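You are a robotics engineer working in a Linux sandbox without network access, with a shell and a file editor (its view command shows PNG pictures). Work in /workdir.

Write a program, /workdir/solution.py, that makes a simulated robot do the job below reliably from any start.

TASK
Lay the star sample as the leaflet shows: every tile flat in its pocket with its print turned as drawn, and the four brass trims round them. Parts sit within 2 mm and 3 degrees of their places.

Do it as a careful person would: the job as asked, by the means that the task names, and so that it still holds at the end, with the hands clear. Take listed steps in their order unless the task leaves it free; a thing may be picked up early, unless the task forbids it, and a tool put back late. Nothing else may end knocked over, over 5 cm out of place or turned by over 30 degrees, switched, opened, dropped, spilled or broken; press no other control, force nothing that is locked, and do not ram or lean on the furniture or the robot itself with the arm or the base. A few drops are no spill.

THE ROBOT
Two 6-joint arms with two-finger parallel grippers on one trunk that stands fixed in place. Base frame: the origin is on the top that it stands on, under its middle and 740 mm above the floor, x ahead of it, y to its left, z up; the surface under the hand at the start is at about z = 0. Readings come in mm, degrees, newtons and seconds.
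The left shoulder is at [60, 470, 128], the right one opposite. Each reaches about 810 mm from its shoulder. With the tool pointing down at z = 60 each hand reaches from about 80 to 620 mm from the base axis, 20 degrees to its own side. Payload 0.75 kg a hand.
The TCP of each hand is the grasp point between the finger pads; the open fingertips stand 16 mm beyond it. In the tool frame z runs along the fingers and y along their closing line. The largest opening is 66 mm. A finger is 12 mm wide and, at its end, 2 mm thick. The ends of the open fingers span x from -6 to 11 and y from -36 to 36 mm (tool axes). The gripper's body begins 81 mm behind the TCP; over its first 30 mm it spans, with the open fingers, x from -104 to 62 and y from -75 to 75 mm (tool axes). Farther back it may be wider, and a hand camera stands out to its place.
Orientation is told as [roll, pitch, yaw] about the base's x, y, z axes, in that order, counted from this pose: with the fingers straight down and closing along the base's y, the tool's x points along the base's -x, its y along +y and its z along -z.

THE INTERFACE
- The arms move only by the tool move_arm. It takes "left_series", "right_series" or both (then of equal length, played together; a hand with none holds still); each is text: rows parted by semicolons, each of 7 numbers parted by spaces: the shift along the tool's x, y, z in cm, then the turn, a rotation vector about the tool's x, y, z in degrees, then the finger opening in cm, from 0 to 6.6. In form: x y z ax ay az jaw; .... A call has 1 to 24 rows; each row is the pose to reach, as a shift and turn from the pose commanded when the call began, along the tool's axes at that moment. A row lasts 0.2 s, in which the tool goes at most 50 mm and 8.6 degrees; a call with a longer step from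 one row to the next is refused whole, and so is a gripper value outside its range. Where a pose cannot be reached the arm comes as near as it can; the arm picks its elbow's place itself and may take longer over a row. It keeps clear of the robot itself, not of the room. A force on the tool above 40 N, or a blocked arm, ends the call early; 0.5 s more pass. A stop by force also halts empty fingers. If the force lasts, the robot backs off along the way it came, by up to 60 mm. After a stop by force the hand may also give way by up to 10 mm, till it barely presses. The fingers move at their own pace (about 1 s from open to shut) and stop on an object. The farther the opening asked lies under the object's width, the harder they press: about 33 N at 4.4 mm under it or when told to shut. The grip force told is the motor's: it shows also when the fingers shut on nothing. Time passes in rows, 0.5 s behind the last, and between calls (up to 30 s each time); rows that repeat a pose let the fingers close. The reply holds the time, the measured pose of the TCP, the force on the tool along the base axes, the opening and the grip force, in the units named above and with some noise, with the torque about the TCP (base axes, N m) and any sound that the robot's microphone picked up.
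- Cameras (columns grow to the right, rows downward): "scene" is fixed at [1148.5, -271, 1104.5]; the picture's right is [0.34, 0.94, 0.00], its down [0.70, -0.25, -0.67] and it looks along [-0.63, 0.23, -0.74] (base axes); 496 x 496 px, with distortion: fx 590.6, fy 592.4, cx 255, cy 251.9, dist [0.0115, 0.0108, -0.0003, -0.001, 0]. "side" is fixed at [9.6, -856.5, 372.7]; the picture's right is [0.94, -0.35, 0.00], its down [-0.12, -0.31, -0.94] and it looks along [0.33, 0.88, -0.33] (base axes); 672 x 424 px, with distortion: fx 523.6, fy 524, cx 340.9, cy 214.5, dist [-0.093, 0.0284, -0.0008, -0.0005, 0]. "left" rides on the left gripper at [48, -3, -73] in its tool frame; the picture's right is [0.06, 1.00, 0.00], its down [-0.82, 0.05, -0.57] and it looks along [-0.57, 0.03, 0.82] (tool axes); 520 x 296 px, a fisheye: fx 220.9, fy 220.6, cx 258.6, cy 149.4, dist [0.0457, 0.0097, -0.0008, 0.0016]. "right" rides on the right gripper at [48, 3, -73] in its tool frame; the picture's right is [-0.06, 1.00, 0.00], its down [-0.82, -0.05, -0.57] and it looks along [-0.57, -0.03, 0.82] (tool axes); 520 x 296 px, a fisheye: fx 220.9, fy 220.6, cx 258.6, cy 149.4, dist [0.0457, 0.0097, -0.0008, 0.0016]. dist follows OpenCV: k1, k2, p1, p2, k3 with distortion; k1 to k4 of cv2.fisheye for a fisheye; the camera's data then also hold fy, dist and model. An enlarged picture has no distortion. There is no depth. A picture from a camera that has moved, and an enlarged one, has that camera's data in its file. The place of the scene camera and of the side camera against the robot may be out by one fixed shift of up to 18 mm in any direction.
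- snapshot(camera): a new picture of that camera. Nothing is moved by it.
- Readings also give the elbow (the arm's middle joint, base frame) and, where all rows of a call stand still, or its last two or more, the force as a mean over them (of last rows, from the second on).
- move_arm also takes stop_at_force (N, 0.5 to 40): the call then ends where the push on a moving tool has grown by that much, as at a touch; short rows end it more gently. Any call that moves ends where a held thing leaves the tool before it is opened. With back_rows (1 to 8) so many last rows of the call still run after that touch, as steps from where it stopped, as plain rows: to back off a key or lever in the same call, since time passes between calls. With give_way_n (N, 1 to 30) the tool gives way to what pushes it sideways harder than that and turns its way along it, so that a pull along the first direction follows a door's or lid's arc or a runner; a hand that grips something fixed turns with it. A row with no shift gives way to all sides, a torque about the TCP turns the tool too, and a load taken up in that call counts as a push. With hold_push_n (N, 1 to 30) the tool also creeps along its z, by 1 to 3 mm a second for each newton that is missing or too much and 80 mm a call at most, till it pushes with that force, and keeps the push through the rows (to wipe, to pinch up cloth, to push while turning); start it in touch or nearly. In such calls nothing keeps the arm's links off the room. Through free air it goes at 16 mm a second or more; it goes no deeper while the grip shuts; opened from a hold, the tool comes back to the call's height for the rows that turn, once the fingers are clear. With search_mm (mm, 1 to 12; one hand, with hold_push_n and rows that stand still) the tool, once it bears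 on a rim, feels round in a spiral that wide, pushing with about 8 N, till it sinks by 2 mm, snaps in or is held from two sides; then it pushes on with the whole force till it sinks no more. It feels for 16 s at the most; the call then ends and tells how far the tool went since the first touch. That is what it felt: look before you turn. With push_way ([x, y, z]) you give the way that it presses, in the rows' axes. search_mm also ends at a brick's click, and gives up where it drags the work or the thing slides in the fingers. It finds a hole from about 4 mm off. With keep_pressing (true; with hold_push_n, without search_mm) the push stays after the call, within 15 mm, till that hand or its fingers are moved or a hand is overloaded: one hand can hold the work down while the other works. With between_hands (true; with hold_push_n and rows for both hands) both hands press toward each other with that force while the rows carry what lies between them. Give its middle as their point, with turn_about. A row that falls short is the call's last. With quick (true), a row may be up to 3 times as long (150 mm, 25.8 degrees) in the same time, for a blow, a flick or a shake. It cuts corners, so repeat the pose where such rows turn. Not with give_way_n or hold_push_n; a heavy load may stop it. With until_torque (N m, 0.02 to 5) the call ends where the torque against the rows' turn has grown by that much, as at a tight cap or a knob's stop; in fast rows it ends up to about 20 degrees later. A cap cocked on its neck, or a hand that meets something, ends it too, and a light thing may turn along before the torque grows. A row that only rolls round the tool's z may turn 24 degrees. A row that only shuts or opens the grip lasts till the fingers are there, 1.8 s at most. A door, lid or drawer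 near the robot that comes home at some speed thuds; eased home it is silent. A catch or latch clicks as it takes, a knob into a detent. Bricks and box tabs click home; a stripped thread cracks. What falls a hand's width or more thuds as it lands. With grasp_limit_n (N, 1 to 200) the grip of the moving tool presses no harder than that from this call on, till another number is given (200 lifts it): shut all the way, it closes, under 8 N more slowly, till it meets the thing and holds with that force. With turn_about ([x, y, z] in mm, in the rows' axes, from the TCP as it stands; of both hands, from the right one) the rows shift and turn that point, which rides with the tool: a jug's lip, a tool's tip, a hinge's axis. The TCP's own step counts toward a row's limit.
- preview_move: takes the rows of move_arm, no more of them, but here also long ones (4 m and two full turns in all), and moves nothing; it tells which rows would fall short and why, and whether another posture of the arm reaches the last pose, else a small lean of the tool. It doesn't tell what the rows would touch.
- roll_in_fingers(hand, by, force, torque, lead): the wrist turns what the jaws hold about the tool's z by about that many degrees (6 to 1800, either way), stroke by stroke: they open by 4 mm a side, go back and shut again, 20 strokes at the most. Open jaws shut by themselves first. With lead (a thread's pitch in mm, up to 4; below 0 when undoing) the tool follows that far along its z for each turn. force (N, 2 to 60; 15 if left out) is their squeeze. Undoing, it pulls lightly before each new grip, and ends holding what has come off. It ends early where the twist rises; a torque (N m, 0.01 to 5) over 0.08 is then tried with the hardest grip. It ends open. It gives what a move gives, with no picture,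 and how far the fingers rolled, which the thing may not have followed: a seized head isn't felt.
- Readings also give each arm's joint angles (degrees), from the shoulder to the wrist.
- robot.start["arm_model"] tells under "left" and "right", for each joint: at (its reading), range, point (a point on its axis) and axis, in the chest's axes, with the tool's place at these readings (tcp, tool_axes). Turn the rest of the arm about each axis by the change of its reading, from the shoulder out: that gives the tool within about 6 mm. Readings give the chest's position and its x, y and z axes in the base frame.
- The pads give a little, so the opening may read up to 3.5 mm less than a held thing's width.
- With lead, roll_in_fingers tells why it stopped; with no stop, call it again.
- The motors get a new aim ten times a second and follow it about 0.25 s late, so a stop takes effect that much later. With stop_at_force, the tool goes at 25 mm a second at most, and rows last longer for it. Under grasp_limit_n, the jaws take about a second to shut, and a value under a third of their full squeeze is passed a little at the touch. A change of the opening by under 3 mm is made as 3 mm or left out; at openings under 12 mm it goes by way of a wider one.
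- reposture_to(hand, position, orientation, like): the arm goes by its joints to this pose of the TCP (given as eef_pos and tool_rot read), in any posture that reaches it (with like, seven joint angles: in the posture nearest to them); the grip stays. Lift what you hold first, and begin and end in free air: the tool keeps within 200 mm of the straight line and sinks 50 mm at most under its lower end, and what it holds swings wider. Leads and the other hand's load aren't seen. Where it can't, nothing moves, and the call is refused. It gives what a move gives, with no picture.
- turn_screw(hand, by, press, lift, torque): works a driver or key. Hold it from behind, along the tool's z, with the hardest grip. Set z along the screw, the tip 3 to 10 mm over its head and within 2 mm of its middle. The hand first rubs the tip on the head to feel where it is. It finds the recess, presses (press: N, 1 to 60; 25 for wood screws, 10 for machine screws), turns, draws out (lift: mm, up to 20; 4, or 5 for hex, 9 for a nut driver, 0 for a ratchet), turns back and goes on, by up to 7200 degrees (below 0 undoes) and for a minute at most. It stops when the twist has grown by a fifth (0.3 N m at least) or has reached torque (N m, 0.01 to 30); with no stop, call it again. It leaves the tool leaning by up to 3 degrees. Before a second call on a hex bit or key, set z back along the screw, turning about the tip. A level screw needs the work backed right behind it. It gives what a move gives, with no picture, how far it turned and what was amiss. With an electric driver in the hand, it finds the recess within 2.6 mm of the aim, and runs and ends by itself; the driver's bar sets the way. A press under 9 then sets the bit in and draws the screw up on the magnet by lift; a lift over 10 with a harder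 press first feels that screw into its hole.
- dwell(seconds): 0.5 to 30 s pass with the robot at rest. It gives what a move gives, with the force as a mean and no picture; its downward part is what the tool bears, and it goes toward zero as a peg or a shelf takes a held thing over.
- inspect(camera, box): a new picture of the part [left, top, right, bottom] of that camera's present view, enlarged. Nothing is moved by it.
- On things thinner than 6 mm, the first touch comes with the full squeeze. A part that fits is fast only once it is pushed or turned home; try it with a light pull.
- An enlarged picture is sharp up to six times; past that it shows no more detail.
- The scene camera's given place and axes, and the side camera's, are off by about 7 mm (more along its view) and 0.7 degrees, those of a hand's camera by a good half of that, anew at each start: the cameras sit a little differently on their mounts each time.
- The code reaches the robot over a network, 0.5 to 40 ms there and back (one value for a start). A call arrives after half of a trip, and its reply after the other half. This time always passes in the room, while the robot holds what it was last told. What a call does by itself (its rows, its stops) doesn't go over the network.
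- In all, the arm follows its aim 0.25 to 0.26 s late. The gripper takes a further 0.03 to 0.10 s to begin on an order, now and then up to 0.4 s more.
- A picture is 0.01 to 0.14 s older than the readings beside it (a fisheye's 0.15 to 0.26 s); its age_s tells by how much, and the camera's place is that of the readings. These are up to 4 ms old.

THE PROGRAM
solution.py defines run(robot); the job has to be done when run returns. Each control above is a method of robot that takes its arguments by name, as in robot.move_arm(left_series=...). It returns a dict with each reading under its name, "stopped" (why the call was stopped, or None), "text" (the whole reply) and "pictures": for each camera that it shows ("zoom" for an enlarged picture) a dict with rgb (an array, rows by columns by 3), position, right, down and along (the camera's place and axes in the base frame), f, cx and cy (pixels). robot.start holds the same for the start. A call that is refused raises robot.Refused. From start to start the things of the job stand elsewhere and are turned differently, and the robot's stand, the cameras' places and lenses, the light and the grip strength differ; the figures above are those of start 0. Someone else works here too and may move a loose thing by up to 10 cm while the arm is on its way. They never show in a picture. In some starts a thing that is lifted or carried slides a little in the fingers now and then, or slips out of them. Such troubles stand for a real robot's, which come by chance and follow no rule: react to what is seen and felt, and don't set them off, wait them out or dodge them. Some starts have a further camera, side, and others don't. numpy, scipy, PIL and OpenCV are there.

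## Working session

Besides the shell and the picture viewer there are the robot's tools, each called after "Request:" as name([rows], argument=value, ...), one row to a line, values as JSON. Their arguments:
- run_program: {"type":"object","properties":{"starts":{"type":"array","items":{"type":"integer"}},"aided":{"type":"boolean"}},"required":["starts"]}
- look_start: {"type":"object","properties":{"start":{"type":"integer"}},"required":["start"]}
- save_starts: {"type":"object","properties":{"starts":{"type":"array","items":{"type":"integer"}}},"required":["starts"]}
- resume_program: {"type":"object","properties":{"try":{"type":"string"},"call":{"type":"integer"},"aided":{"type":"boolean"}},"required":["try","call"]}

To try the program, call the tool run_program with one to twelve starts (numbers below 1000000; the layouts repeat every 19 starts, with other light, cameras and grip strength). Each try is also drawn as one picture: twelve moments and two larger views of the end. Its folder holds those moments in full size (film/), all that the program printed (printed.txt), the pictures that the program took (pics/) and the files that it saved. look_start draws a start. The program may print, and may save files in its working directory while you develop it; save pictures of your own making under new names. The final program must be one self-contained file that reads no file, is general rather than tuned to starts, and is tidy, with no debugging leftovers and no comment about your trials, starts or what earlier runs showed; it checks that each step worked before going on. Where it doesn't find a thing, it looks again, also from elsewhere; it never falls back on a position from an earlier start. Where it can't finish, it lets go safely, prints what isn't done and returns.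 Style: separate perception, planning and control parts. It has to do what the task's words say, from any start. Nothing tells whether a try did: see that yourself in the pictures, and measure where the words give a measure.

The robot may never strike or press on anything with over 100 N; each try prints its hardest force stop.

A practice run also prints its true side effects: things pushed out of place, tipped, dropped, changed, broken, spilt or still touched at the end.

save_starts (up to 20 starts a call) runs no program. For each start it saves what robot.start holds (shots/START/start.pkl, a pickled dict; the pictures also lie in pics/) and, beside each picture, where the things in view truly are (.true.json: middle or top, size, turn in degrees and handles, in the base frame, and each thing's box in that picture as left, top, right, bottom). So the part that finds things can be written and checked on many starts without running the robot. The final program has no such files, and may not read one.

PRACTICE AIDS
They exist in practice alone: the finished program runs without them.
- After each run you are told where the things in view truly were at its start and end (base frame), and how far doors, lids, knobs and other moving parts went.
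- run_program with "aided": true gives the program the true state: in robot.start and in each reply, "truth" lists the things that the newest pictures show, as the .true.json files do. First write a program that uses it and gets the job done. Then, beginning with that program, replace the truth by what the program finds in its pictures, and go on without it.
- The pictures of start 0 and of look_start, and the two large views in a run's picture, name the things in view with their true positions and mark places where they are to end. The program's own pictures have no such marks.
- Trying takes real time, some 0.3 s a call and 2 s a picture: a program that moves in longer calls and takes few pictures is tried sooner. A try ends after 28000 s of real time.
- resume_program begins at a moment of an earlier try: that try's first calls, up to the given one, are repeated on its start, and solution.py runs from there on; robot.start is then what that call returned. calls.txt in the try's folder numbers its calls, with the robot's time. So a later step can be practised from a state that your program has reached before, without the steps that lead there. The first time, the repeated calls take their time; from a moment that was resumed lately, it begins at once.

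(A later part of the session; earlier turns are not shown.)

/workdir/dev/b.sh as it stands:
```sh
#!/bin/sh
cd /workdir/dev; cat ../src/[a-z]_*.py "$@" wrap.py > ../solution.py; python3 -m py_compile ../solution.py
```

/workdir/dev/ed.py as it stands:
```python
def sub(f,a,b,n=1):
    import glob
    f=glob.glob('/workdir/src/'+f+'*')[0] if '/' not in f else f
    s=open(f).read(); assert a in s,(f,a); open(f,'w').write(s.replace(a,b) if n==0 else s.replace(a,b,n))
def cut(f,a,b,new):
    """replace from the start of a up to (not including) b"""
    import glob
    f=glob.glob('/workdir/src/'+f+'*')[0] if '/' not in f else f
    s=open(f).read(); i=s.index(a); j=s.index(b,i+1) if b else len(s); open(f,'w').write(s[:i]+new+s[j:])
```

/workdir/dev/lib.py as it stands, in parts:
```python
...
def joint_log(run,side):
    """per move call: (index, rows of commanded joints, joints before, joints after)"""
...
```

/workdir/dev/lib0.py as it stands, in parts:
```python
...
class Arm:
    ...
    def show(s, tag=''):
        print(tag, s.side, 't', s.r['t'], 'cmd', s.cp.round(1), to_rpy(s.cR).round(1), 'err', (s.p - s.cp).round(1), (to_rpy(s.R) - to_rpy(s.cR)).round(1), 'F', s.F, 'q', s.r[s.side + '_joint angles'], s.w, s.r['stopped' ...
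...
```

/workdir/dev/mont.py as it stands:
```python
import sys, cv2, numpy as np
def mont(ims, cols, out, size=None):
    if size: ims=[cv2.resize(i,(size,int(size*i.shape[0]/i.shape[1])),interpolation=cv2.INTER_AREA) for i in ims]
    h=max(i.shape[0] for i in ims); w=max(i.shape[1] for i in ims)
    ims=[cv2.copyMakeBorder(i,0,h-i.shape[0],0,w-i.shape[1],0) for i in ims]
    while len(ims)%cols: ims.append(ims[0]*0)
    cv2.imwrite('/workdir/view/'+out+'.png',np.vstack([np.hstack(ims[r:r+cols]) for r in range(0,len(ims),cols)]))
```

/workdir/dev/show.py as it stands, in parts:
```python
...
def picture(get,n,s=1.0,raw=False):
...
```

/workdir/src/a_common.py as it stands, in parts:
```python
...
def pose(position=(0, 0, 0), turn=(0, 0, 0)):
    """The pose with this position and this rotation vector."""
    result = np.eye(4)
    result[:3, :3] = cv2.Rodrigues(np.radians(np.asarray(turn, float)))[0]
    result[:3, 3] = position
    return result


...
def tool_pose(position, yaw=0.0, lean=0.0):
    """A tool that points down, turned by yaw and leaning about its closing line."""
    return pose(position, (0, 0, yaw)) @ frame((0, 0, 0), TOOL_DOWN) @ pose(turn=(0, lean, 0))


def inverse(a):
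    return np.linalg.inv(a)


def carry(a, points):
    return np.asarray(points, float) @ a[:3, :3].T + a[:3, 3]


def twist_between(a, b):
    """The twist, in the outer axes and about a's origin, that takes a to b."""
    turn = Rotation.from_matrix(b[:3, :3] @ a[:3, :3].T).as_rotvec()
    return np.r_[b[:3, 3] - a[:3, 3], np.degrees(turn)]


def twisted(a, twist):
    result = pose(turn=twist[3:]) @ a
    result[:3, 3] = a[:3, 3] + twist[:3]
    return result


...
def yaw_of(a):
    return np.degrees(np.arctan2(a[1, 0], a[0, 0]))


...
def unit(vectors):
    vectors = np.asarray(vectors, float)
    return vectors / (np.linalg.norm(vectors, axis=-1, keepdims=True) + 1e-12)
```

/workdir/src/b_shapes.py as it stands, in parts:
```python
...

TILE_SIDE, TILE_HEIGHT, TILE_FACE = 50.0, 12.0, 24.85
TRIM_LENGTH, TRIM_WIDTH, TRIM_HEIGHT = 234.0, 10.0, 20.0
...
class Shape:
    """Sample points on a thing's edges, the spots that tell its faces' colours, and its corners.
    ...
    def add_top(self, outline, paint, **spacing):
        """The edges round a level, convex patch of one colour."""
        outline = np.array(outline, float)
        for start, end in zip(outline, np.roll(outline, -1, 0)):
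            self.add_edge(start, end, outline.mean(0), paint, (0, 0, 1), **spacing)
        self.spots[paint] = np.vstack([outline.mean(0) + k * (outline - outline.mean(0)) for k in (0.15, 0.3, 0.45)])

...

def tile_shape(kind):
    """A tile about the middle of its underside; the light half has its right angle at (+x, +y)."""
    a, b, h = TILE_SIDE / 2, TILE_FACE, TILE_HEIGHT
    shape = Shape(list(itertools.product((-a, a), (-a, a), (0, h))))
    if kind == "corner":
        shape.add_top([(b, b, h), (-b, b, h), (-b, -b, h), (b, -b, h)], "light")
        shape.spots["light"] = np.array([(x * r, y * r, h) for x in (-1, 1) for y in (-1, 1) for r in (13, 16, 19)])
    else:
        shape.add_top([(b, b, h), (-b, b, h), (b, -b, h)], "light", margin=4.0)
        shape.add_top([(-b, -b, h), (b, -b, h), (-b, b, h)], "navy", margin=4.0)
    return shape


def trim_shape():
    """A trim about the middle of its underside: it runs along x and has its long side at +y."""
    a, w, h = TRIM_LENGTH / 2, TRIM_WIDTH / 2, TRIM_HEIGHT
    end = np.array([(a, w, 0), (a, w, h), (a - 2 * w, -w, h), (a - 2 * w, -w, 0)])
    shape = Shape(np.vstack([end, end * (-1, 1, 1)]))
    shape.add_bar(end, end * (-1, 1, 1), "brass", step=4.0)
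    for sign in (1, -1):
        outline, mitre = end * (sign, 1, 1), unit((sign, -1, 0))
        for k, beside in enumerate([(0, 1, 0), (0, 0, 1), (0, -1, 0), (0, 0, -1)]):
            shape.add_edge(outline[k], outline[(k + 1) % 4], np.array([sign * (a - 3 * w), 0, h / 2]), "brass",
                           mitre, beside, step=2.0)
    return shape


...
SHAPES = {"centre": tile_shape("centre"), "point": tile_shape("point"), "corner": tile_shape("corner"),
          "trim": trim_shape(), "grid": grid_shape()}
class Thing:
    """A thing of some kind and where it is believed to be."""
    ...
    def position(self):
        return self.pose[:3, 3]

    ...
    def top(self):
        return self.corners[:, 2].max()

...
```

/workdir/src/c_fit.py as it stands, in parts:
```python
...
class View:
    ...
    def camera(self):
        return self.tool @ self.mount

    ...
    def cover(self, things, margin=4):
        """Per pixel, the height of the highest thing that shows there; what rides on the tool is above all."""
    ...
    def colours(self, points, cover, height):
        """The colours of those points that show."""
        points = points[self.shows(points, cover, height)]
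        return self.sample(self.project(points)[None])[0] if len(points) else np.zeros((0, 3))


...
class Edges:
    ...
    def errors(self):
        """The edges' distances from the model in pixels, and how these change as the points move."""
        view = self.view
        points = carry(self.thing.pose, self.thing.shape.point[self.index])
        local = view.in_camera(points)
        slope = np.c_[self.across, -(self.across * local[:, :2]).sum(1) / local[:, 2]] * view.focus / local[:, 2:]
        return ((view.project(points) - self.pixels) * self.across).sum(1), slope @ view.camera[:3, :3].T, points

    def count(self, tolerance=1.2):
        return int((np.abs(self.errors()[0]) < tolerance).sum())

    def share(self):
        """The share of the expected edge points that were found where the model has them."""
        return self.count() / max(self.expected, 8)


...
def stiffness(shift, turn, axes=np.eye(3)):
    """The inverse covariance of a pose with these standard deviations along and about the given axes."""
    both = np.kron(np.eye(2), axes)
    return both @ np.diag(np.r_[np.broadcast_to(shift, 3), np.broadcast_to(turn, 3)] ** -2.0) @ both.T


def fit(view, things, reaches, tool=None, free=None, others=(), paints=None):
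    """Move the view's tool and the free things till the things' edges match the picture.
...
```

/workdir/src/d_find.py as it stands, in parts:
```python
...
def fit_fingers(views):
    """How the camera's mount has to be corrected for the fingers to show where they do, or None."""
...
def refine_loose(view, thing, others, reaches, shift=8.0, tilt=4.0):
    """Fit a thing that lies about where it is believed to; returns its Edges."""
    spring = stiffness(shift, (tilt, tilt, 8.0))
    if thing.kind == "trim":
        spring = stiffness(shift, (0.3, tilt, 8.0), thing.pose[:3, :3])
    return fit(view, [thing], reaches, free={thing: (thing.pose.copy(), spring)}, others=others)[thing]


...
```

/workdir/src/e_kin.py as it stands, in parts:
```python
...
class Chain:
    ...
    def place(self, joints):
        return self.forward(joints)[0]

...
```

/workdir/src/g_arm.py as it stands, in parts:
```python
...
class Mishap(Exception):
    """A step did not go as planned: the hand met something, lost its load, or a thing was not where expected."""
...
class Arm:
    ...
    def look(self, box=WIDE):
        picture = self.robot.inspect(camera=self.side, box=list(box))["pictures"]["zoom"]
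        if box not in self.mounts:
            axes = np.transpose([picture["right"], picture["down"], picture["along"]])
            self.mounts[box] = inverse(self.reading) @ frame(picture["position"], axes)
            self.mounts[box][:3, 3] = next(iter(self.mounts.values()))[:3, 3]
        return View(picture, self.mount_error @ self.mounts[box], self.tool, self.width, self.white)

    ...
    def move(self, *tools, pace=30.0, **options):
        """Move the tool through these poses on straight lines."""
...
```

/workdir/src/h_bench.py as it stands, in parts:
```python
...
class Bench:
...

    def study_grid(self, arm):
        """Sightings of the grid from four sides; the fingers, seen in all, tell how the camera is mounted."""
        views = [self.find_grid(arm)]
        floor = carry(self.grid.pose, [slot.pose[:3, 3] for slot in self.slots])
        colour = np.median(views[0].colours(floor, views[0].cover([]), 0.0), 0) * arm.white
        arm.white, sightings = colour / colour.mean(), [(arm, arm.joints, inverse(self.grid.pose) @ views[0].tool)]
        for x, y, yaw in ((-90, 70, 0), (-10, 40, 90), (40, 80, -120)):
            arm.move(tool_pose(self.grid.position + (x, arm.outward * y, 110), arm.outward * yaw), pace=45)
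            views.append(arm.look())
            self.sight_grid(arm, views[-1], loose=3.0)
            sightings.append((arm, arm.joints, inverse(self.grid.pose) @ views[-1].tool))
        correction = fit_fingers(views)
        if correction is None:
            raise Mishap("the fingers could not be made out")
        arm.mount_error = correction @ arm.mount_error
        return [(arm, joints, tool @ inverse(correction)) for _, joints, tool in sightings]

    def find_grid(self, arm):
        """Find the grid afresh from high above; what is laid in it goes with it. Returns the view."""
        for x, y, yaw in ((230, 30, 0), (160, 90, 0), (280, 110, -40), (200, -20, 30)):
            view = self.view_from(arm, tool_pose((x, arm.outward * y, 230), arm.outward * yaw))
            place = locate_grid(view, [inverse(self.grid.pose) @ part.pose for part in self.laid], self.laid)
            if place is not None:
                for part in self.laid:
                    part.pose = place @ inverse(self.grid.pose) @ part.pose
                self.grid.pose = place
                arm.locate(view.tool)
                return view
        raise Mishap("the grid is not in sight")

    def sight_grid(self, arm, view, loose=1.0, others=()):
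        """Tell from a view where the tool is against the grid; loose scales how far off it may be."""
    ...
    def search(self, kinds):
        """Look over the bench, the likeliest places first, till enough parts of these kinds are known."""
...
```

View /workdir/view/a.png

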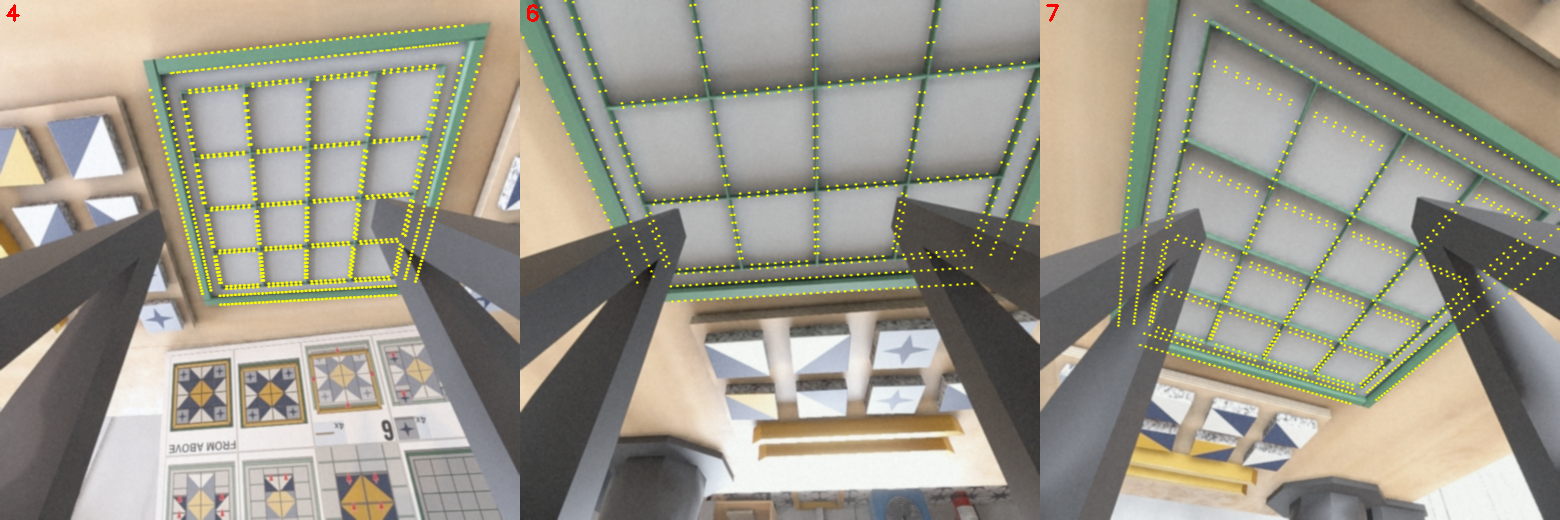

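```bash
cd /workdir/dev; python3 - <<'E'
from ed import *
cut('h_','    def study_grid','    def find_grid','''    def study_grid(self, arm):
        """Sightings of the grid from four sides; the fingers, seen in all, tell how the camera is mounted."""
        views, joints = [self.find_grid(arm)], [arm.joints]
        floor = carry(self.grid.pose, [slot.pose[:3, 3] for slot in self.slots])
        colour = np.median(views[0].colours(floor, views[0].cover([]), 0.0), 0) * arm.white
        arm.white = colour / colour.mean()
        for x, y, yaw in ((-90, 70, 0), (-10, 40, 90), (40, 80, -120)):
            arm.move(tool_pose(self.grid.position + (x, arm.outward * y, 110), arm.outward * yaw), pace=45)
            views.append(arm.look())
            joints.append(arm.joints)
        correction = fit_fingers(views)
        if correction is None:
            raise Mishap("the fingers could not be made out")
        arm.mount_error = correction @ arm.mount_error
        views[0].tool = views[0].tool @ inverse(correction)
        for k, view in enumerate(views):
            view.mount = correction @ view.mount
            if k:
                drift = twist_between(arm.chain.place(joints[k - 1]), views[k - 1].tool)
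                view.tool = twisted(arm.chain.place(joints[k]), drift)
                self.sight_grid(arm, view, loose=3.0)
        return [(arm, angles, inverse(self.grid.pose) @ view.tool) for angles, view in zip(joints, views)]

''')
E
./b.sh
```

```text
(no output)
```

Request:
run_program(starts=[2])

```text
start 2: the program ran to its end; ended at 303 s after 244 calls; force stops 0; side effects: st tile11 is still touched; st tile11 does not stay where it was left; picture: runs/018_start2/film.png
truly, at the start (base frame, mm): tile setting grid middle [307.0, 6.0, 10.0], turned -91.0 degrees; point tile middle [236.0, 225.0, 18.0], turned -180.0 degrees; point tile middle [308.0, 225.0, 18.0], turned 1.0 degrees; point tile middle [380.0, 225.0, 18.0], turned 177.0 degrees; corner tile middle [452.0, 225.0, 18.0], turned 2.0 degrees; point tile middle [236.0, 303.0, 18.0], turned -90.0 degrees; centre tile middle [308.0, 303.0, 18.0], turned 93.0 degrees; centre tile middle [380.0, 303.0, 18.0], turned -176.0 degrees; centre tile middle [452.0, 303.0, 18.0], turned 88.0 degrees; point tile middle [232.0, -192.0, 18.0], turned 0.0 degrees; point tile middle [304.0, -192.0, 18.0], turned 89.0 degrees; corner tile middle [376.0, -192.0, 18.0], turned 178.0 degrees; corner tile middle [448.0, -192.0, 18.0], turned 92.0 degrees; centre tile middle [232.0, -270.0, 18.0], turned 177.0 degrees; point tile middle [304.0, -270.0, 18.0], turned 180.0 degrees; corner tile middle [376.0, -270.0, 18.0], turned 87.0 degrees
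truly, at the end (base frame, mm): tile setting grid middle [307.0, 6.0, 10.0], turned -91.0 degrees; point tile middle [228.0, 34.0, 20.0], turned 178.0 degrees; point tile middle [387.0, 30.0, 20.0], turned -92.0 degrees; point tile middle [380.0, 225.0, 18.0], turned 177.0 degrees; corner tile middle [452.0, 225.0, 18.0], turned 2.0 degrees; point tile middle [236.0, 303.0, 18.0], turned -90.0 degrees; centre tile middle [280.0, -19.0, 20.0], turned 179.0 degrees; centre tile middle [281.0, 33.0, 20.0], turned 89.0 degrees; centre tile middle [334.0, 32.0, 20.0], turned -1.0 degrees; point tile middle [387.0, -23.0, 26.0], turned -1.0 degrees; point tile middle [304.0, -192.0, 18.0], turned 89.0 degrees; corner tile middle [376.0, -192.0, 18.0], turned 178.0 degrees; corner tile middle [448.0, -192.0, 18.0], turned 92.0 degrees; centre tile middle [333.0, -21.0, 20.0], turned -91.0 degrees; point tile middle [304.0, -270.0, 18.0], turned 180.0 degrees; corner tile middle [376.0, -270.0, 18.0], turned 87.0 degrees
depth 7.0 grid 0.68 [ 0.15 -0.65  0.57 -0.01]
[204 p87 t260]       miss [-0.95  0.24 -0.19 -0.24  1.35  0.21] held 0.72 [0.03 0.   0.03 0.12] depth 7.0 grid 0.86 [-0.09 -0.07  0.4  -0.29]
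[206 p88 t261]       miss [ 1.1   0.92  0.92 -0.11  0.68 -0.11] held 0.74 [-0.14  0.06  0.12 -0.09] depth 6.8 grid 0.66 [-0.24  0.23 -0.67  0.15]
[208 p89 t262]       miss [ 0.84 -0.55 -0.16 -0.65  0.55 -0.03] held 0.74 [-0.    0.01  0.03  0.01] depth 6.8 grid 0.70 [-0.06  0.14 -0.15  0.01]
[210 p90 t263]       miss [-1.07  1.33 -0.97 -0.28  1.05  0.21] held 0.71 [ 0.13 -0.05 -0.16  0.02] depth 7.0 grid 0.85 [ 0.61 -0.2   0.43 -0.13]
[212 p91 t264]       miss [ 0.01 -0.21  0.17 -0.76  0.86  0.14] held 0.74 [-0.1   0.03  0.1  -0.08] depth 6.8 grid 0.82 [-0.23 -0.14  0.15 -0.02]
[215 p92 t266]    seated 0.86 [-0.02  0.32  0.76 -0.97 -0.65 -0.23] grid 0.79 [ 0.11  0.56  1.19 -0.24]
[215 p92 t266] right the point tile of step 3 at (80, -27) mm from the grid's middle from [ 231.83 -189.83   10.11] yaw 270 lean 10 gap 7.0 slot yaw -91
[221 p93 t283]    above part 0.96 [-1.38 -2.75  1.89  1.27] z 12.0 tilt 2.5
[223 p94 t285]       miss [ 2.72  1.32 -3.14  0.06  0.18 -0.84] part 0.80 [ 2.43  1.1  -0.81 -0.6 ] z 11.2 tilt 1.9
[225 p95 t287]       miss [ 0.57 -0.98 -3.01  0.18 -0.01 -0.28] part 0.87 [-0.76 -0.8  -0.08 -0.01] z 11.1 tilt 1.3
[227 p96 t288]       miss [-0.49 -1.35 -1.09 -0.34  0.45  0.21] part 0.90 [ 0.09  0.26  0.18 -0.  ] z 11.3 tilt 1.0
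[229 p97 t289]       miss [-0.37 -0.21 -0.41 -0.15  0.56  0.03] part 0.92 [-0.07  0.    0.15 -0.09] z 11.5 tilt 1.0
[230 p97 t290]    gripped 49.3
[232 p98 t293]    lifted held 0.88 [0.05 0.2  0.04 0.03] depth 5.1
[234 p99 t296]    over held 0.90 [-0.06 -0.02  0.21  0.21] depth 4.8 grid 0.73 [-0.42  0.48 -0.21  0.02]
[236 p100 t298]       miss [ 1.99  1.64  1.9   0.22 -0.57  0.03] held 0.92 [ 0.   -0.03  0.03  0.03] depth 4.7 grid 0.61 [-0.73  0.3  -1.09 -0.09]
[238 p101 t299]       miss [-2.31 -2.14 -2.08 -0.57  0.21 -0.06] held 0.92 [ 0.05 -0.03 -0.05  0.11] depth 4.9 grid 0.61 [0.45 0.15 0.87 0.2 ]
[240 p102 t300]       miss [-0.51  0.32 -1.69  0.02 -0.48 -0.18] held 0.92 [-0.   -0.02  0.01  0.04] depth 4.8 grid 0.57 [0.46 0.43 0.8  0.03]
[242 p103 t302]       miss [ 0.51 -0.85 -1.86 -0.94 -0.52  0.13] held 0.92 [ 0.04 -0.05 -0.03  0.06] depth 4.9 grid 0.52 [-0.3  -0.29 -0.44 -0.01]
[244 p104 t303] grid 0.47 [-0.16  0.22  0.14  0.04]
[244 p104 t303] MISHAP the grid is not where it was
cpu 8 s, sim 303 s, calls 245, pictures 105
```

```bash
cd /workdir/dev
grep -v "  miss" ../runs/018_start2/printed.txt | cut -c1-170 | head -60; python3 show.py '018*' 91 92 99 104 r104 97
```

```text
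[24 p7 t54] grid [305.84   7.46   0.  ] -1.0286649122265257 [array([-0.45, -0.13,  0.03,  0.19,  1.31, -1.63]), array([ 0.05, -0.13,  0.01,  0.49, -0.26,  2.74])] worst [
[33 p10 t76] right the centre tile of step 2 at (26, -27) mm from the grid's middle from [ 232.22 -267.79   11.32] yaw 90 lean 0 gap 7.0 slot yaw 179
[35 p11 t82]    above part 0.92 [ 0.05  0.27  0.63 -0.27] z 12.0 tilt 3.1
[42 p14 t88]    gripped 49.3
[44 p15 t90]    lifted held 0.99 [ 0.04 -0.07  0.15 -0.46] depth 5.2
[46 p16 t95]    over held 0.89 [-0.09 -0.15  0.19 -0.68] depth 5.0 grid 0.91 [ 0.21 -0.1  -0.55  0.03]
[55 p20 t102]    seated 1.00 [-0.29  0.29 -1.28 -0.04  1.06  0.54] grid 0.97 [0.56 0.5  0.06 0.03]
[55 p20 t102] left the centre tile of step 2 at (-27, -26) mm from the grid's middle from [307.55 306.06   5.59] yaw 180 lean 10 gap 7.0 slot yaw 179
[60 p21 t116]    above part 0.99 [-4.32 -0.3   5.55 -0.1 ] z 11.1 tilt 0.9
[67 p24 t122]    gripped 49.3
[69 p25 t125]    lifted held 0.97 [ 0.27 -0.15 -0.01  0.16] depth 6.1
[72 p26 t135]    over held 0.74 [ 0.44  0.41 -0.35 -1.12] depth 6.5 grid 0.88 [ 0.14 -0.06  0.28  0.23]
[87 p33 t146]    seated 0.86 [-0.12  0.33  0.17 -0.31 -0.21  0.25] grid 0.91 [ 0.76 -0.28 -0.73  0.2 ]
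[87 p33 t146] left the centre tile of step 2 at (-26, 26) mm from the grid's middle from [380.01 305.86   6.89] yaw 0 lean 0 gap 7.0 slot yaw -91
[91 p34 t155]    above part 1.00 [-1.87 -0.77  3.76  0.77] z 10.7 tilt 2.2
[98 p37 t161]    gripped 49.3
[100 p38 t164]    lifted held 0.88 [ 0.56 -0.05 -0.37  0.53] depth 6.5
[102 p39 t168]    over held 0.90 [-0.55 -0.41  0.58  0.88] depth 5.9 grid 0.84 [ 0.43  0.47  0.29 -0.03]
[113 p44 t176]    seated 0.90 [ 0.17 -0.17 -0.28  1.57 -3.48  1.53] grid 0.88 [0.13 0.01 0.67 0.16]
[113 p44 t176] NOT SEATED
[113 p44 t176] left the centre tile of step 2 at (26, 26) mm from the grid's middle from [452.57 306.58   8.19] yaw 0 lean 0 gap 7.0 slot yaw 179
[115 p45 t180]    above part 0.85 [-3.91 -2.46  2.87  0.32] z 11.1 tilt 0.7
[126 p50 t188]    gripped 49.3
[128 p51 t191]    lifted held 0.85 [-0.08 -0.23  0.08 -0.3 ] depth 4.2
[130 p52 t196]    over held 0.76 [ 0.59  0.17 -1.18 -1.06] depth 5.4 grid 0.77 [ 0.3  -0.39  0.03 -0.13]
[147 p60 t207]    seated 0.94 [-0.86  0.8  -2.74  3.92 -1.36 -0.48] grid 0.75 [-0.21 -0.34  0.97 -0.15]
[147 p60 t207] NOT SEATED
[147 p60 t207] left the point tile of step 3 at (-80, 27) mm from the grid's middle from [232.44 225.88  13.35] yaw 90 lean 0 gap 7.0 slot yaw -91
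[149 p61 t212]    above part 0.89 [ 0.83 -1.36 -2.88  0.16] z 10.5 tilt 0.5
[156 p64 t218]    gripped 49.3
[158 p65 t220]    lifted held 0.90 [ 0.02  0.05  0.14 -0.17] depth 5.6
[160 p66 t223]    over held 0.82 [-0.08 -0.03  0.16 -0.19] depth 5.4 grid 0.87 [-0.17  0.84  0.6   0.01]
[177 p74 t234]    seated 0.98 [-0.19 -0.27 -0.09  1.41  1.06 -0.65] grid 0.85 [ 0.02  1.26 -0.37 -0.  ]
[177 p74 t234] left the point tile of step 3 at (80, 26) mm from the grid's middle from [305.41 226.52  10.85] yaw 270 lean 10 gap 7.0 slot yaw 179
[179 p75 t237]    above part 1.00 [-0.13 -0.64  0.81  0.3 ] z 11.7 tilt 1.6
[188 p79 t245]    gripped 49.3
[190 p80 t248]    lifted held 0.87 [ 0.25  0.05 -0.06  0.39] depth 5.3
[192 p81 t252]    over held 0.91 [ 0.76 -0.2  -1.38 -0.81] depth 6.6 grid 0.80 [ 0.76  0.22 -0.06 -0.06]
[215 p92 t266]    seated 0.86 [-0.02  0.32  0.76 -0.97 -0.65 -0.23] grid 0.79 [ 0.11  0.56  1.19 -0.24]
[215 p92 t266] right the point tile of step 3 at (80, -27) mm from the grid's middle from [ 231.83 -189.83   10.11] yaw 270 lean 10 gap 7.0 slot yaw -91
[221 p93 t283]    above part 0.96 [-1.38 -2.75  1.89  1.27] z 12.0 tilt 2.5
[230 p97 t290]    gripped 49.3
[232 p98 t293]    lifted held 0.88 [0.05 0.2  0.04 0.03] depth 5.1
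[234 p99 t296]    over held 0.90 [-0.06 -0.02  0.21  0.21] depth 4.8 grid 0.73 [-0.42  0.48 -0.21  0.02]
[244 p104 t303] grid 0.47 [-0.16  0.22  0.14  0.04]
[244 p104 t303] MISHAP the grid is not where it was
cpu 8 s, sim 303 s, calls 245, pictures 105
```

View /workdir/view/a.png

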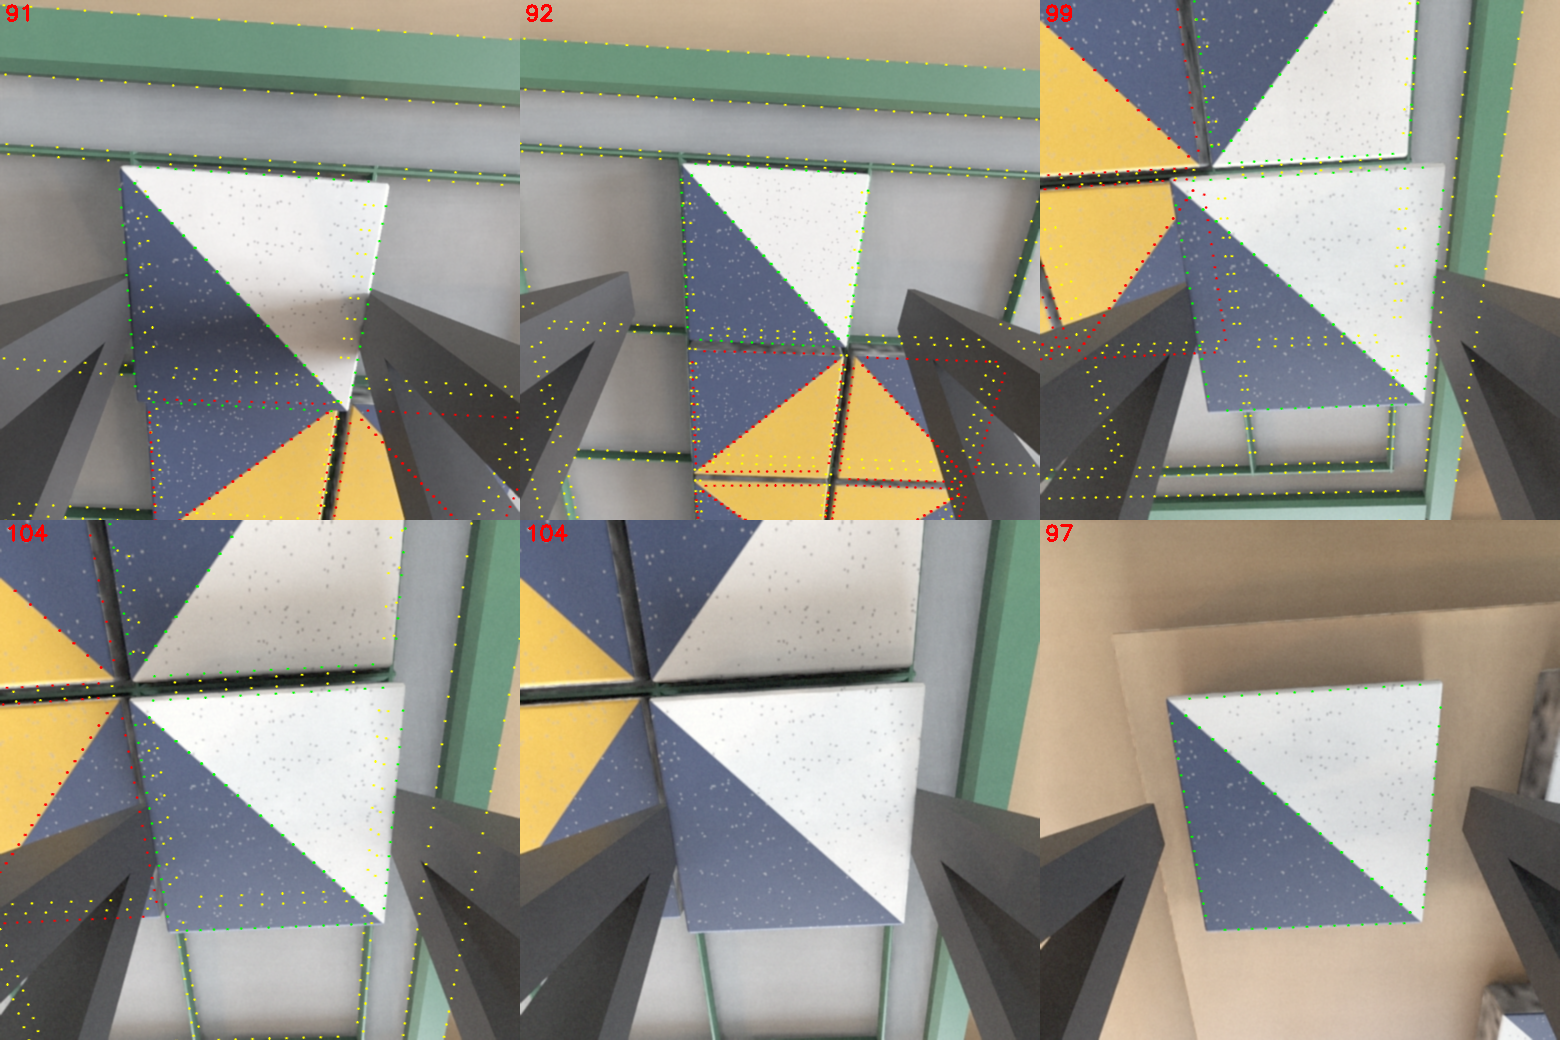

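```bash
cd /workdir/dev; python3 - <<'E'
from show import *
get,N=views('018*')
def crop(n,x,y,w=130):
    v,f=get(n); im=(255*np.clip(v.rgb[:,:,::-1]/255,0,1)**0.7).astype(np.uint8)
    return cv2.resize(im[y:y+w,x:x+w],None,fx=4,fy=4,interpolation=cv2.INTER_CUBIC)
mont([picture(get,n) for n in (44,60,52)]+[crop(97,110,150),crop(97,320,140),crop(97,310,330)],3,'a')
E
```

```text
(no output)
```

View /workdir/view/a.png

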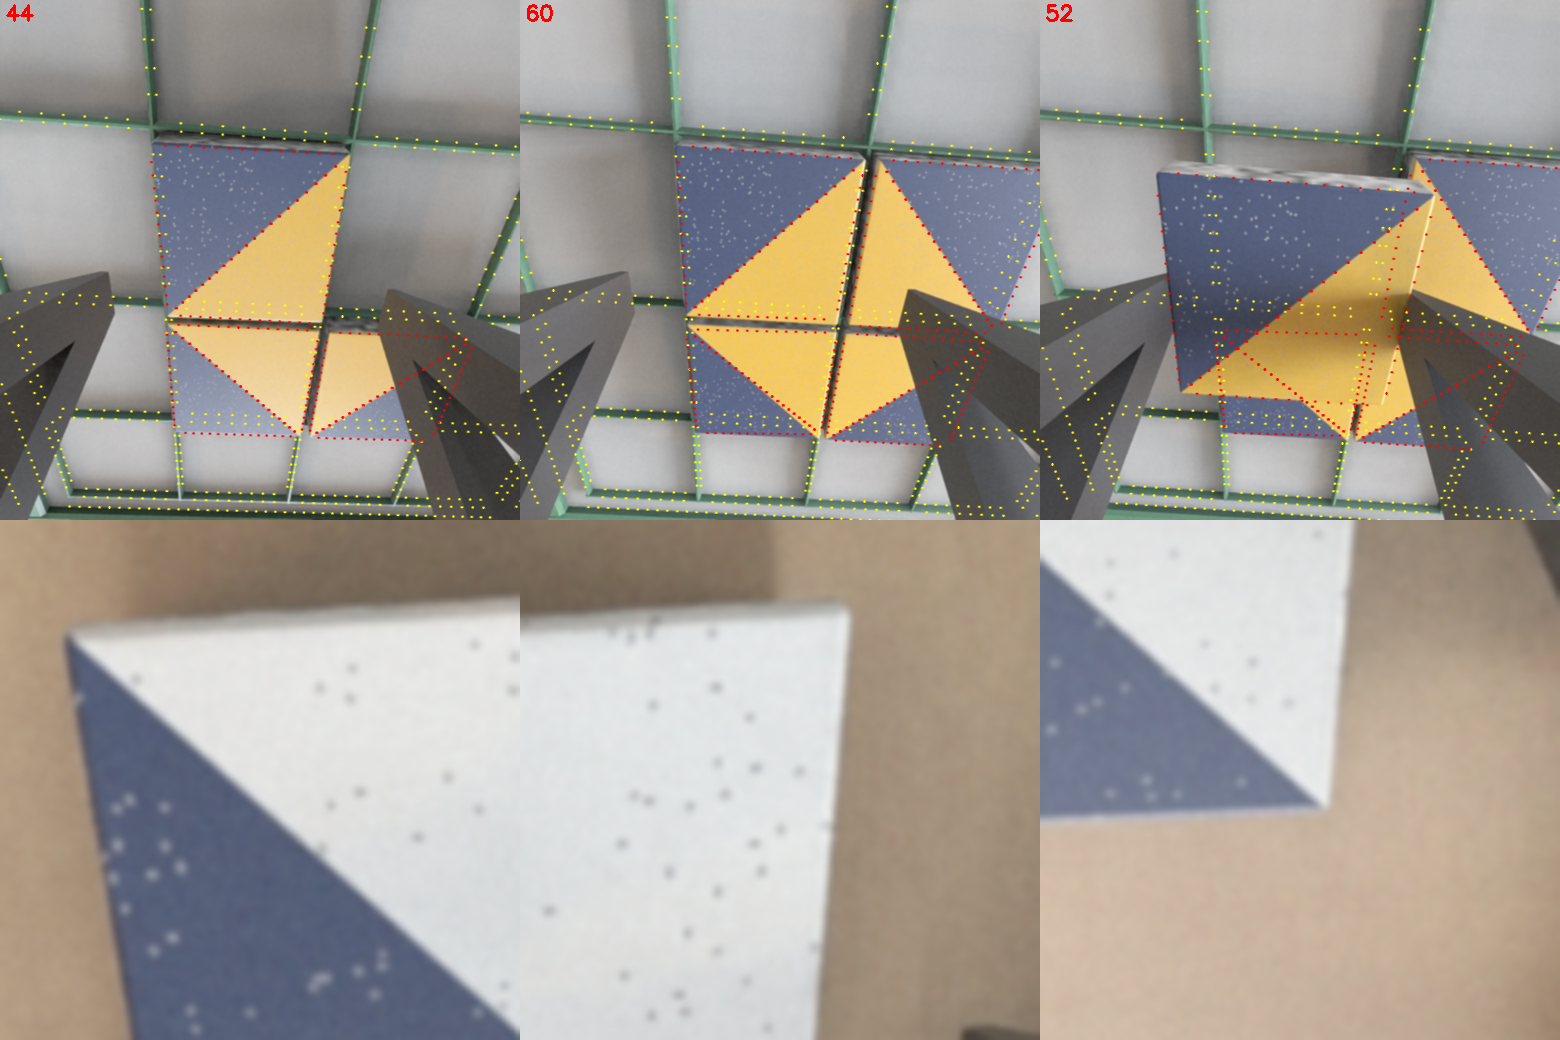

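```bash
cd /workdir/dev; python3 - <<'E'
from ed import *
cut('b_','def tile_shape','def trim_shape','''def tile_shape(kind):
    """A tile about the middle of its underside; the light half has its right angle at (+x, +y).

    The print runs down over a small chamfer, so its outline lies a little under the top.
    """
    a, b, h, low = TILE_SIDE / 2, TILE_FACE, TILE_HEIGHT, TILE_HEIGHT - TILE_CHAMFER
    shape = Shape(list(itertools.product((-a, a), (-a, a), (0, h))))
    if kind == "corner":
        shape.add_top([(b, b, low), (-b, b, low), (-b, -b, low), (b, -b, low)], "light")
        shape.spots["light"] = np.array([(x * r, y * r, h) for x in (-1, 1) for y in (-1, 1) for r in (13, 16, 19)])
    else:
        shape.add_top([(b, b, low), (-b, b, low), (b, -b, low)], "light", margin=4.0)
        shape.add_top([(-b, -b, low), (b, -b, low), (-b, b, low)], "navy", margin=4.0)
        shape.point[np.abs(shape.point[:, :2].sum(1)) < 0.1, 2] = h
    return shape


''')
sub('b_','TILE_SIDE, TILE_HEIGHT, TILE_FACE = 50.0, 12.0, 24.85','TILE_SIDE, TILE_HEIGHT, TILE_FACE, TILE_CHAMFER = 50.0, 12.0, 25.0, 0.8')
E
cat > t6.py <<'E'
import show,lib
from show import *
get,N=views('018*')
def test(a,c):
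    lib.TILE_FACE,lib.TILE_CHAMFER=a,c
    for k in ('centre','point','corner'): lib.SHAPES[k]=lib.tile_shape(k)
    out=[]
    for n in range(N):
        v,f=get(n); g=[x for x in f if x['things'][0][0]=='grid' and len(x['things'])>1]
        if not g: continue
        v.tool=g[-1]['tool']; th=[Thing(k,P) for k,P,_,_ in g[-1]['things']]; G=th[0].pose
        for x in f:
            if x['things'][0][0]!='grid': v.riders.append(carry(inverse(x['tool'])@x['things'][0][1],SHAPES['point'].corners))
        for t in th[1:]:
            L=inverse(G)@t.pose; t.pose=G@pose((*(np.round(L[:2,3]/26.5)*26.5),14),(0,0,np.round(yaw_of(L)/90)*90))
        e=fit(v,th[:1],(4,3,2),stiffness(2,.5),others=th[1:])[th[0]]
        if e.count()<120: continue
        for t in th[1:]:
            P=t.pose; e=refine_loose(v,t,[o for o in th[1:] if o is not t],(6,4,3,2,2),3.0)
            if e.expected>0.85*len(t.shape.point):
                ray=unit(P[:3,3]-v.camera[:3,3]); fw=unit(ray*(1,1,0)); d=twist_between(P,t.pose); side=np.cross([0,0,1],fw)
                out.append([d[:3]@fw,d[:3]@side,d[2],d[3:]@side,d[3:]@fw,e.share(),np.degrees(np.arccos(-ray[2])),t.kind=='point'])
            t.pose=P
    o=np.array(out); return o
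if __name__=='__main__':
  for a,c in ((24.85,0),(25,0.5),(25,0.8),(24.9,0.8),(25,1.1)):
    o=test(a,c); print(a,c,len(o),'mean',o.mean(0),'sd',o.std(0)[:5],'max tilt',np.hypot(o[:,3],o[:,4]).max().round(1))
E
python3 t6.py
```

```text
24.85 0 3 mean [ 0.85 -0.25 -1.21 -0.36  0.29  0.89 34.44  0.  ] sd [1.04 0.35 1.04 1.03 1.35] max tilt 2.2
25 0.5 3 mean [ 1.86 -0.07 -2.05 -0.7   0.52  0.94 34.44  0.  ] sd [0.73 0.46 0.65 1.02 0.9 ] max tilt 1.9
25 0.8 3 mean [ 1.79 -0.04 -1.76 -0.72  0.36  0.97 34.44  0.  ] sd [0.7  0.48 0.57 1.14 0.61] max tilt 1.9
24.9 0.8 3 mean [ 1.55 -0.01 -1.46 -0.83  0.45  0.98 34.44  0.  ] sd [0.84 0.4  0.75 1.23 0.48] max tilt 2.2
25 1.1 3 mean [ 2.01 -0.11 -1.9  -0.82 -0.16  0.97 34.44  0.  ] sd [0.86 0.27 0.83 1.22 0.82] max tilt 2.3
```

```bash
cd /workdir/dev; cat > t6.py <<'E'
import show,lib
from show import *
RUN=sys.argv[1:]
G_=[views(r) for r in RUN]
def test(a,c):
    lib.TILE_FACE,lib.TILE_CHAMFER=a,c
    for k in ('centre','point','corner'): lib.SHAPES[k]=lib.tile_shape(k)
    out=[];pk=[]
    for get,N in G_:
      for n in range(10,N):
        v,f=get(n); g=[x for x in f if x['things'][0][0]=='grid' and len(x['things'])>1]
        if len(f)==1 and f[0]['things'][0][0] not in('grid','trim') and v.opening>55:
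            t=Thing(f[0]['things'][0][0],f[0]['things'][0][1]); P=t.pose=pose(t.position,(0,0,yaw_of(t.pose)))
            e=refine_loose(v,t,[],(5,4,3,2,2),3.0,tilt=10); ray=unit(P[:3,3]-v.camera[:3,3]); fw=unit(ray*(1,1,0)); d=twist_between(P,t.pose); side=np.cross([0,0,1],fw); r=e.errors()[0]
            pk.append([d[3:]@side,d[3:]@fw,t.position[2],e.share(),np.sqrt(np.mean(np.minimum(r**2,1)))])
        if not g: continue
        v.tool=g[-1]['tool']; th=[Thing(k,P) for k,P,_,_ in g[-1]['things']]; G=th[0].pose
        for x in f:
            if x['things'][0][0]!='grid' and v.opening<55: v.riders.append(carry(inverse(x['tool'])@x['things'][0][1],SHAPES['point'].corners))
            elif x['things'][0][0]!='grid': th.append(Thing(*x['things'][0][:2]))
        for t in th[1:]:
            L=inverse(G)@t.pose; t.pose=G@pose((*(np.round(L[:2,3]/26.5)*26.5),14),(0,0,np.round(yaw_of(L)/90)*90))
        e=fit(v,th[:1],(4,3,2),stiffness(2,.5),others=th[1:])[th[0]]
        if e.count()<100: continue
        for t in th[1:]:
            P=t.pose; e=refine_loose(v,t,[o for o in th[1:] if o is not t],(6,4,3,2,2),3.0,tilt=0.05)
            if e.expected>0.7*len(t.shape.point):
                ray=unit(P[:3,3]-v.camera[:3,3]); fw=unit(ray*(1,1,0)); d=twist_between(P,t.pose); side=np.cross([0,0,1],fw)
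                out.append([d[:3]@fw,d[:3]@side,d[2],e.share(),np.degrees(np.arccos(-ray[2]))])
            t.pose=P
    o=np.array(out); p=np.array(pk); print(a,c,'laid',len(o),o.mean(0),o.std(0)[:3],'| pick',len(p),p.mean(0),p.std(0)[:3])
if __name__=='__main__':
  for a,c in ((24.85,0),(24.9,0.4),(24.9,0.7),(24.9,1.0)): test(a,c)
E
python3 t6.py '018*'
```

```text
24.85 0 laid 9 [ 0.3  -0.08 -0.47  0.83 23.21] [0.27 0.16 0.84] | pick 32 [ 0.53  0.26 11.62  0.92  0.35] [0.89 0.87 0.58]
24.9 0.4 laid 9 [ 0.6  -0.11 -0.67  0.85 23.21] [0.7  0.2  1.28] | pick 32 [ 0.29  0.27 11.65  0.9   0.35] [0.9  0.88 0.66]
24.9 0.7 laid 9 [ 0.62 -0.06 -0.7   0.87 23.21] [0.67 0.19 1.2 ] | pick 32 [ 0.02  0.32 11.76  0.89  0.33] [0.78 0.99 0.62]
24.9 1.0 laid 9 [ 0.61 -0.05 -0.53  0.87 23.21] [0.75 0.21 1.34] | pick 32 [-0.16  0.58 11.94  0.88  0.34] [0.74 1.51 0.65]
```

```bash
cd /workdir/dev; cat > ms.py <<'E'
import sys,re,glob
for f in sorted(sum([glob.glob('/workdir/runs/'+r+'/printed.txt') for r in sys.argv[1:]],[])):
    line=''
    for l in open(f):
        m=re.search(r'miss \[(.*?)\]',l)
        if m: v=[float(x) for x in m.group(1).split()]; line+='(%.1f %.1f %.1f|%.1f) '%(v[0],v[1],v[2],v[5])
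        else:
            if line: print('   ',line); line=''
            if ' of step' in l: print(l.split()[0:2],l.split()[3],l.split()[5],'lean',l.split('lean')[1].split()[0])
    print('   ',line)
E
python3 ms.py '018*'; python3 - <<'E'
from lib import *
L=joint_log('../runs/018_start2','right')
for i,c,q0,q1,r in L:
    if 222<=i<=244: print(i,'push',(c[-1]-q0),'moved',q1-q0,'lag',c[-1]-q1,r['right_contact_force'])
E
```

```text
['[33', 'p10'] right centre lean 0
    (-0.5 -1.3 -2.4|-0.1) (0.1 -0.4 -3.0|-0.1) (-0.2 -0.7 -0.4|-0.0) 
    (-0.9 1.4 1.1|0.1) (-0.1 0.0 -1.8|-0.2) (-0.0 0.2 0.2|-0.0) 
['[55', 'p20'] left centre lean 10
    (0.4 -0.4 -1.3|0.1) (-0.6 -0.1 -3.8|0.3) (0.6 -1.3 0.6|-0.1) 
    (0.6 0.1 -0.8|-0.1) (0.1 0.7 -2.4|0.1) (3.4 2.1 -2.8|0.1) (0.3 -0.9 4.1|0.1) (0.0 -0.7 -1.4|-0.1) (-0.1 0.7 -0.2|0.2) 
['[87', 'p33'] left centre lean 0
    (-1.6 0.3 -3.0|-0.3) (-1.1 -0.5 -3.5|0.3) (0.1 -1.2 0.5|0.0) 
    (1.1 0.8 1.6|-0.1) (-0.1 -1.0 0.3|0.5) (0.0 -1.2 0.7|0.2) (-0.2 0.6 0.4|0.1) 
['[113', 'p44'] left centre lean 0
    (-0.3 0.6 -2.7|0.5) (-1.0 1.0 -2.9|0.2) (1.1 0.2 0.7|0.3) (0.6 0.1 0.9|0.1) (0.3 0.2 0.6|-0.0) 
    (-1.5 0.4 1.4|-0.4) (-1.2 0.0 -0.4|-0.4) (0.6 -0.5 -1.1|-0.1) (0.6 -0.6 -1.0|0.1) (0.3 -0.4 2.0|0.0) (0.5 -0.6 2.0|0.1) (-0.3 0.5 0.2|-0.0) 
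['[147', 'p60'] left point lean 0
    (-0.1 -0.5 -2.4|0.1) (-0.3 0.2 -3.2|-0.0) (-0.4 0.3 -0.4|-0.1) 
    (1.6 -2.0 1.8|0.3) (0.2 1.8 -1.3|0.1) (-0.2 1.0 0.5|-0.1) (-0.3 0.0 -1.9|0.1) (0.4 0.2 1.4|-0.3) (-0.4 0.0 -1.6|0.1) (-0.4 0.6 0.6|0.2) 
['[177', 'p74'] left point lean 10
    (-1.3 0.2 -5.3|-0.1) (-0.7 0.5 -1.1|0.0) (-0.5 -0.0 -3.0|0.1) (-1.3 0.5 -0.4|0.0) 
    (1.1 1.0 -0.0|-0.1) (-0.3 0.5 -3.5|-0.3) (0.4 -0.2 1.9|-0.3) (0.9 -0.6 2.5|-0.2) (-0.9 -0.2 -0.9|-0.2) (-0.9 0.2 -0.2|0.2) (1.1 0.9 0.9|-0.1) (0.8 -0.6 -0.2|-0.0) (-1.1 1.3 -1.0|0.2) (0.0 -0.2 0.2|0.1) 
['[215', 'p92'] right point lean 10
    (2.7 1.3 -3.1|-0.8) (0.6 -1.0 -3.0|-0.3) (-0.5 -1.4 -1.1|0.2) (-0.4 -0.2 -0.4|0.0) 
    (2.0 1.6 1.9|0.0) (-2.3 -2.1 -2.1|-0.1) (-0.5 0.3 -1.7|-0.2) (0.5 -0.8 -1.9|0.1) 
    
222 push [-0.35  3.41  3.26  0.85 -7.07 -2.78] moved [-0.27  4.    3.84  0.68 -7.02 -2.87] lag [-0.08 -0.59 -0.58  0.17 -0.05  0.09] [-0.2, -0.1, -0.2]
224 push [-0.34  1.04 -0.31  0.52 -1.96  0.13] moved [-0.06  1.71  0.22  0.29 -1.75  0.14] lag [-0.28 -0.66 -0.52  0.22 -0.21 -0.01] [0.1, -0.6, -0.3]
226 push [-0.15 -0.66  0.81 -0.08 -1.73  0.88] moved [-0.01  0.04  0.48  0.   -1.26  0.34] lag [-0.14 -0.7   0.33 -0.08 -0.47  0.54] [0.7, 0.9, 1.1]
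228 push [-0.15 -0.66  0.35 -0.08 -0.28 -0.05] moved [ 0.03 -0.05  0.17 -0.29 -0.03  0.14] lag [-0.19 -0.61  0.18  0.21 -0.24 -0.19] [0.3, 1.0, 0.4]
230 push [-0.19 -0.61  0.18  0.21 -0.24 -0.19] moved [-0.09  0.02  0.01  0.49  0.01 -0.65] lag [-0.1  -0.63  0.17 -0.28 -0.25  0.46] [-0.6, 2.3, 3.0]
231 push [-0.15 -5.85 -4.   -1.11  8.52  1.86] moved [-0.07 -5.04 -3.72 -1.31  8.86  2.07] lag [-0.08 -0.81 -0.28  0.19 -0.34 -0.21] [-0.5, -0.3, -0.9]
233 push [ -2.67  40.73 -62.9   -0.88  21.63   1.24] moved [ -2.58  41.73 -62.36  -0.78  21.61   1.19] lag [-0.09 -1.   -0.54 -0.09  0.02  0.04] [0.2, 0.8, 0.9]
235 push [-0.04  0.26  1.02 -0.39 -2.5  -0.15] moved [-0.01  1.15  1.73 -0.29 -2.13 -0.3 ] lag [-0.02 -0.89 -0.71 -0.1  -0.37  0.16] [-3.2, -6.1, -1.2]
237 push [-0.06 -0.88 -1.47 -0.31 -0.71 -0.01] moved [ 0.01 -0.02 -0.48 -0.23 -0.77  0.04] lag [-0.07 -0.86 -0.99 -0.08  0.06 -0.06] [-3.1, -4.2, -1.1]
239 push [-0.06 -0.88  0.37  0.11  0.51  0.09] moved [-0.01 -0.01  0.16 -0.02  0.77 -0.02] lag [-0.05 -0.87  0.2   0.13 -0.27  0.1 ] [1.2, 1.7, 1.0]
241 push [-0.06 -0.88  2.28  0.44 -3.31 -0.45] moved [-0.    0.05  1.88  0.55 -2.74 -0.19] lag [-0.06 -0.93  0.4  -0.11 -0.56 -0.26] [1.4, 2.1, 0.3]
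243 push [-0.06 -0.88  0.59 -0.49 -0.88 -0.22] moved [ 0.    0.    0.38 -0.51 -0.42  0.07] lag [-0.06 -0.88  0.2   0.02 -0.46 -0.29] [-0.1, 0.9, 0.9]
```

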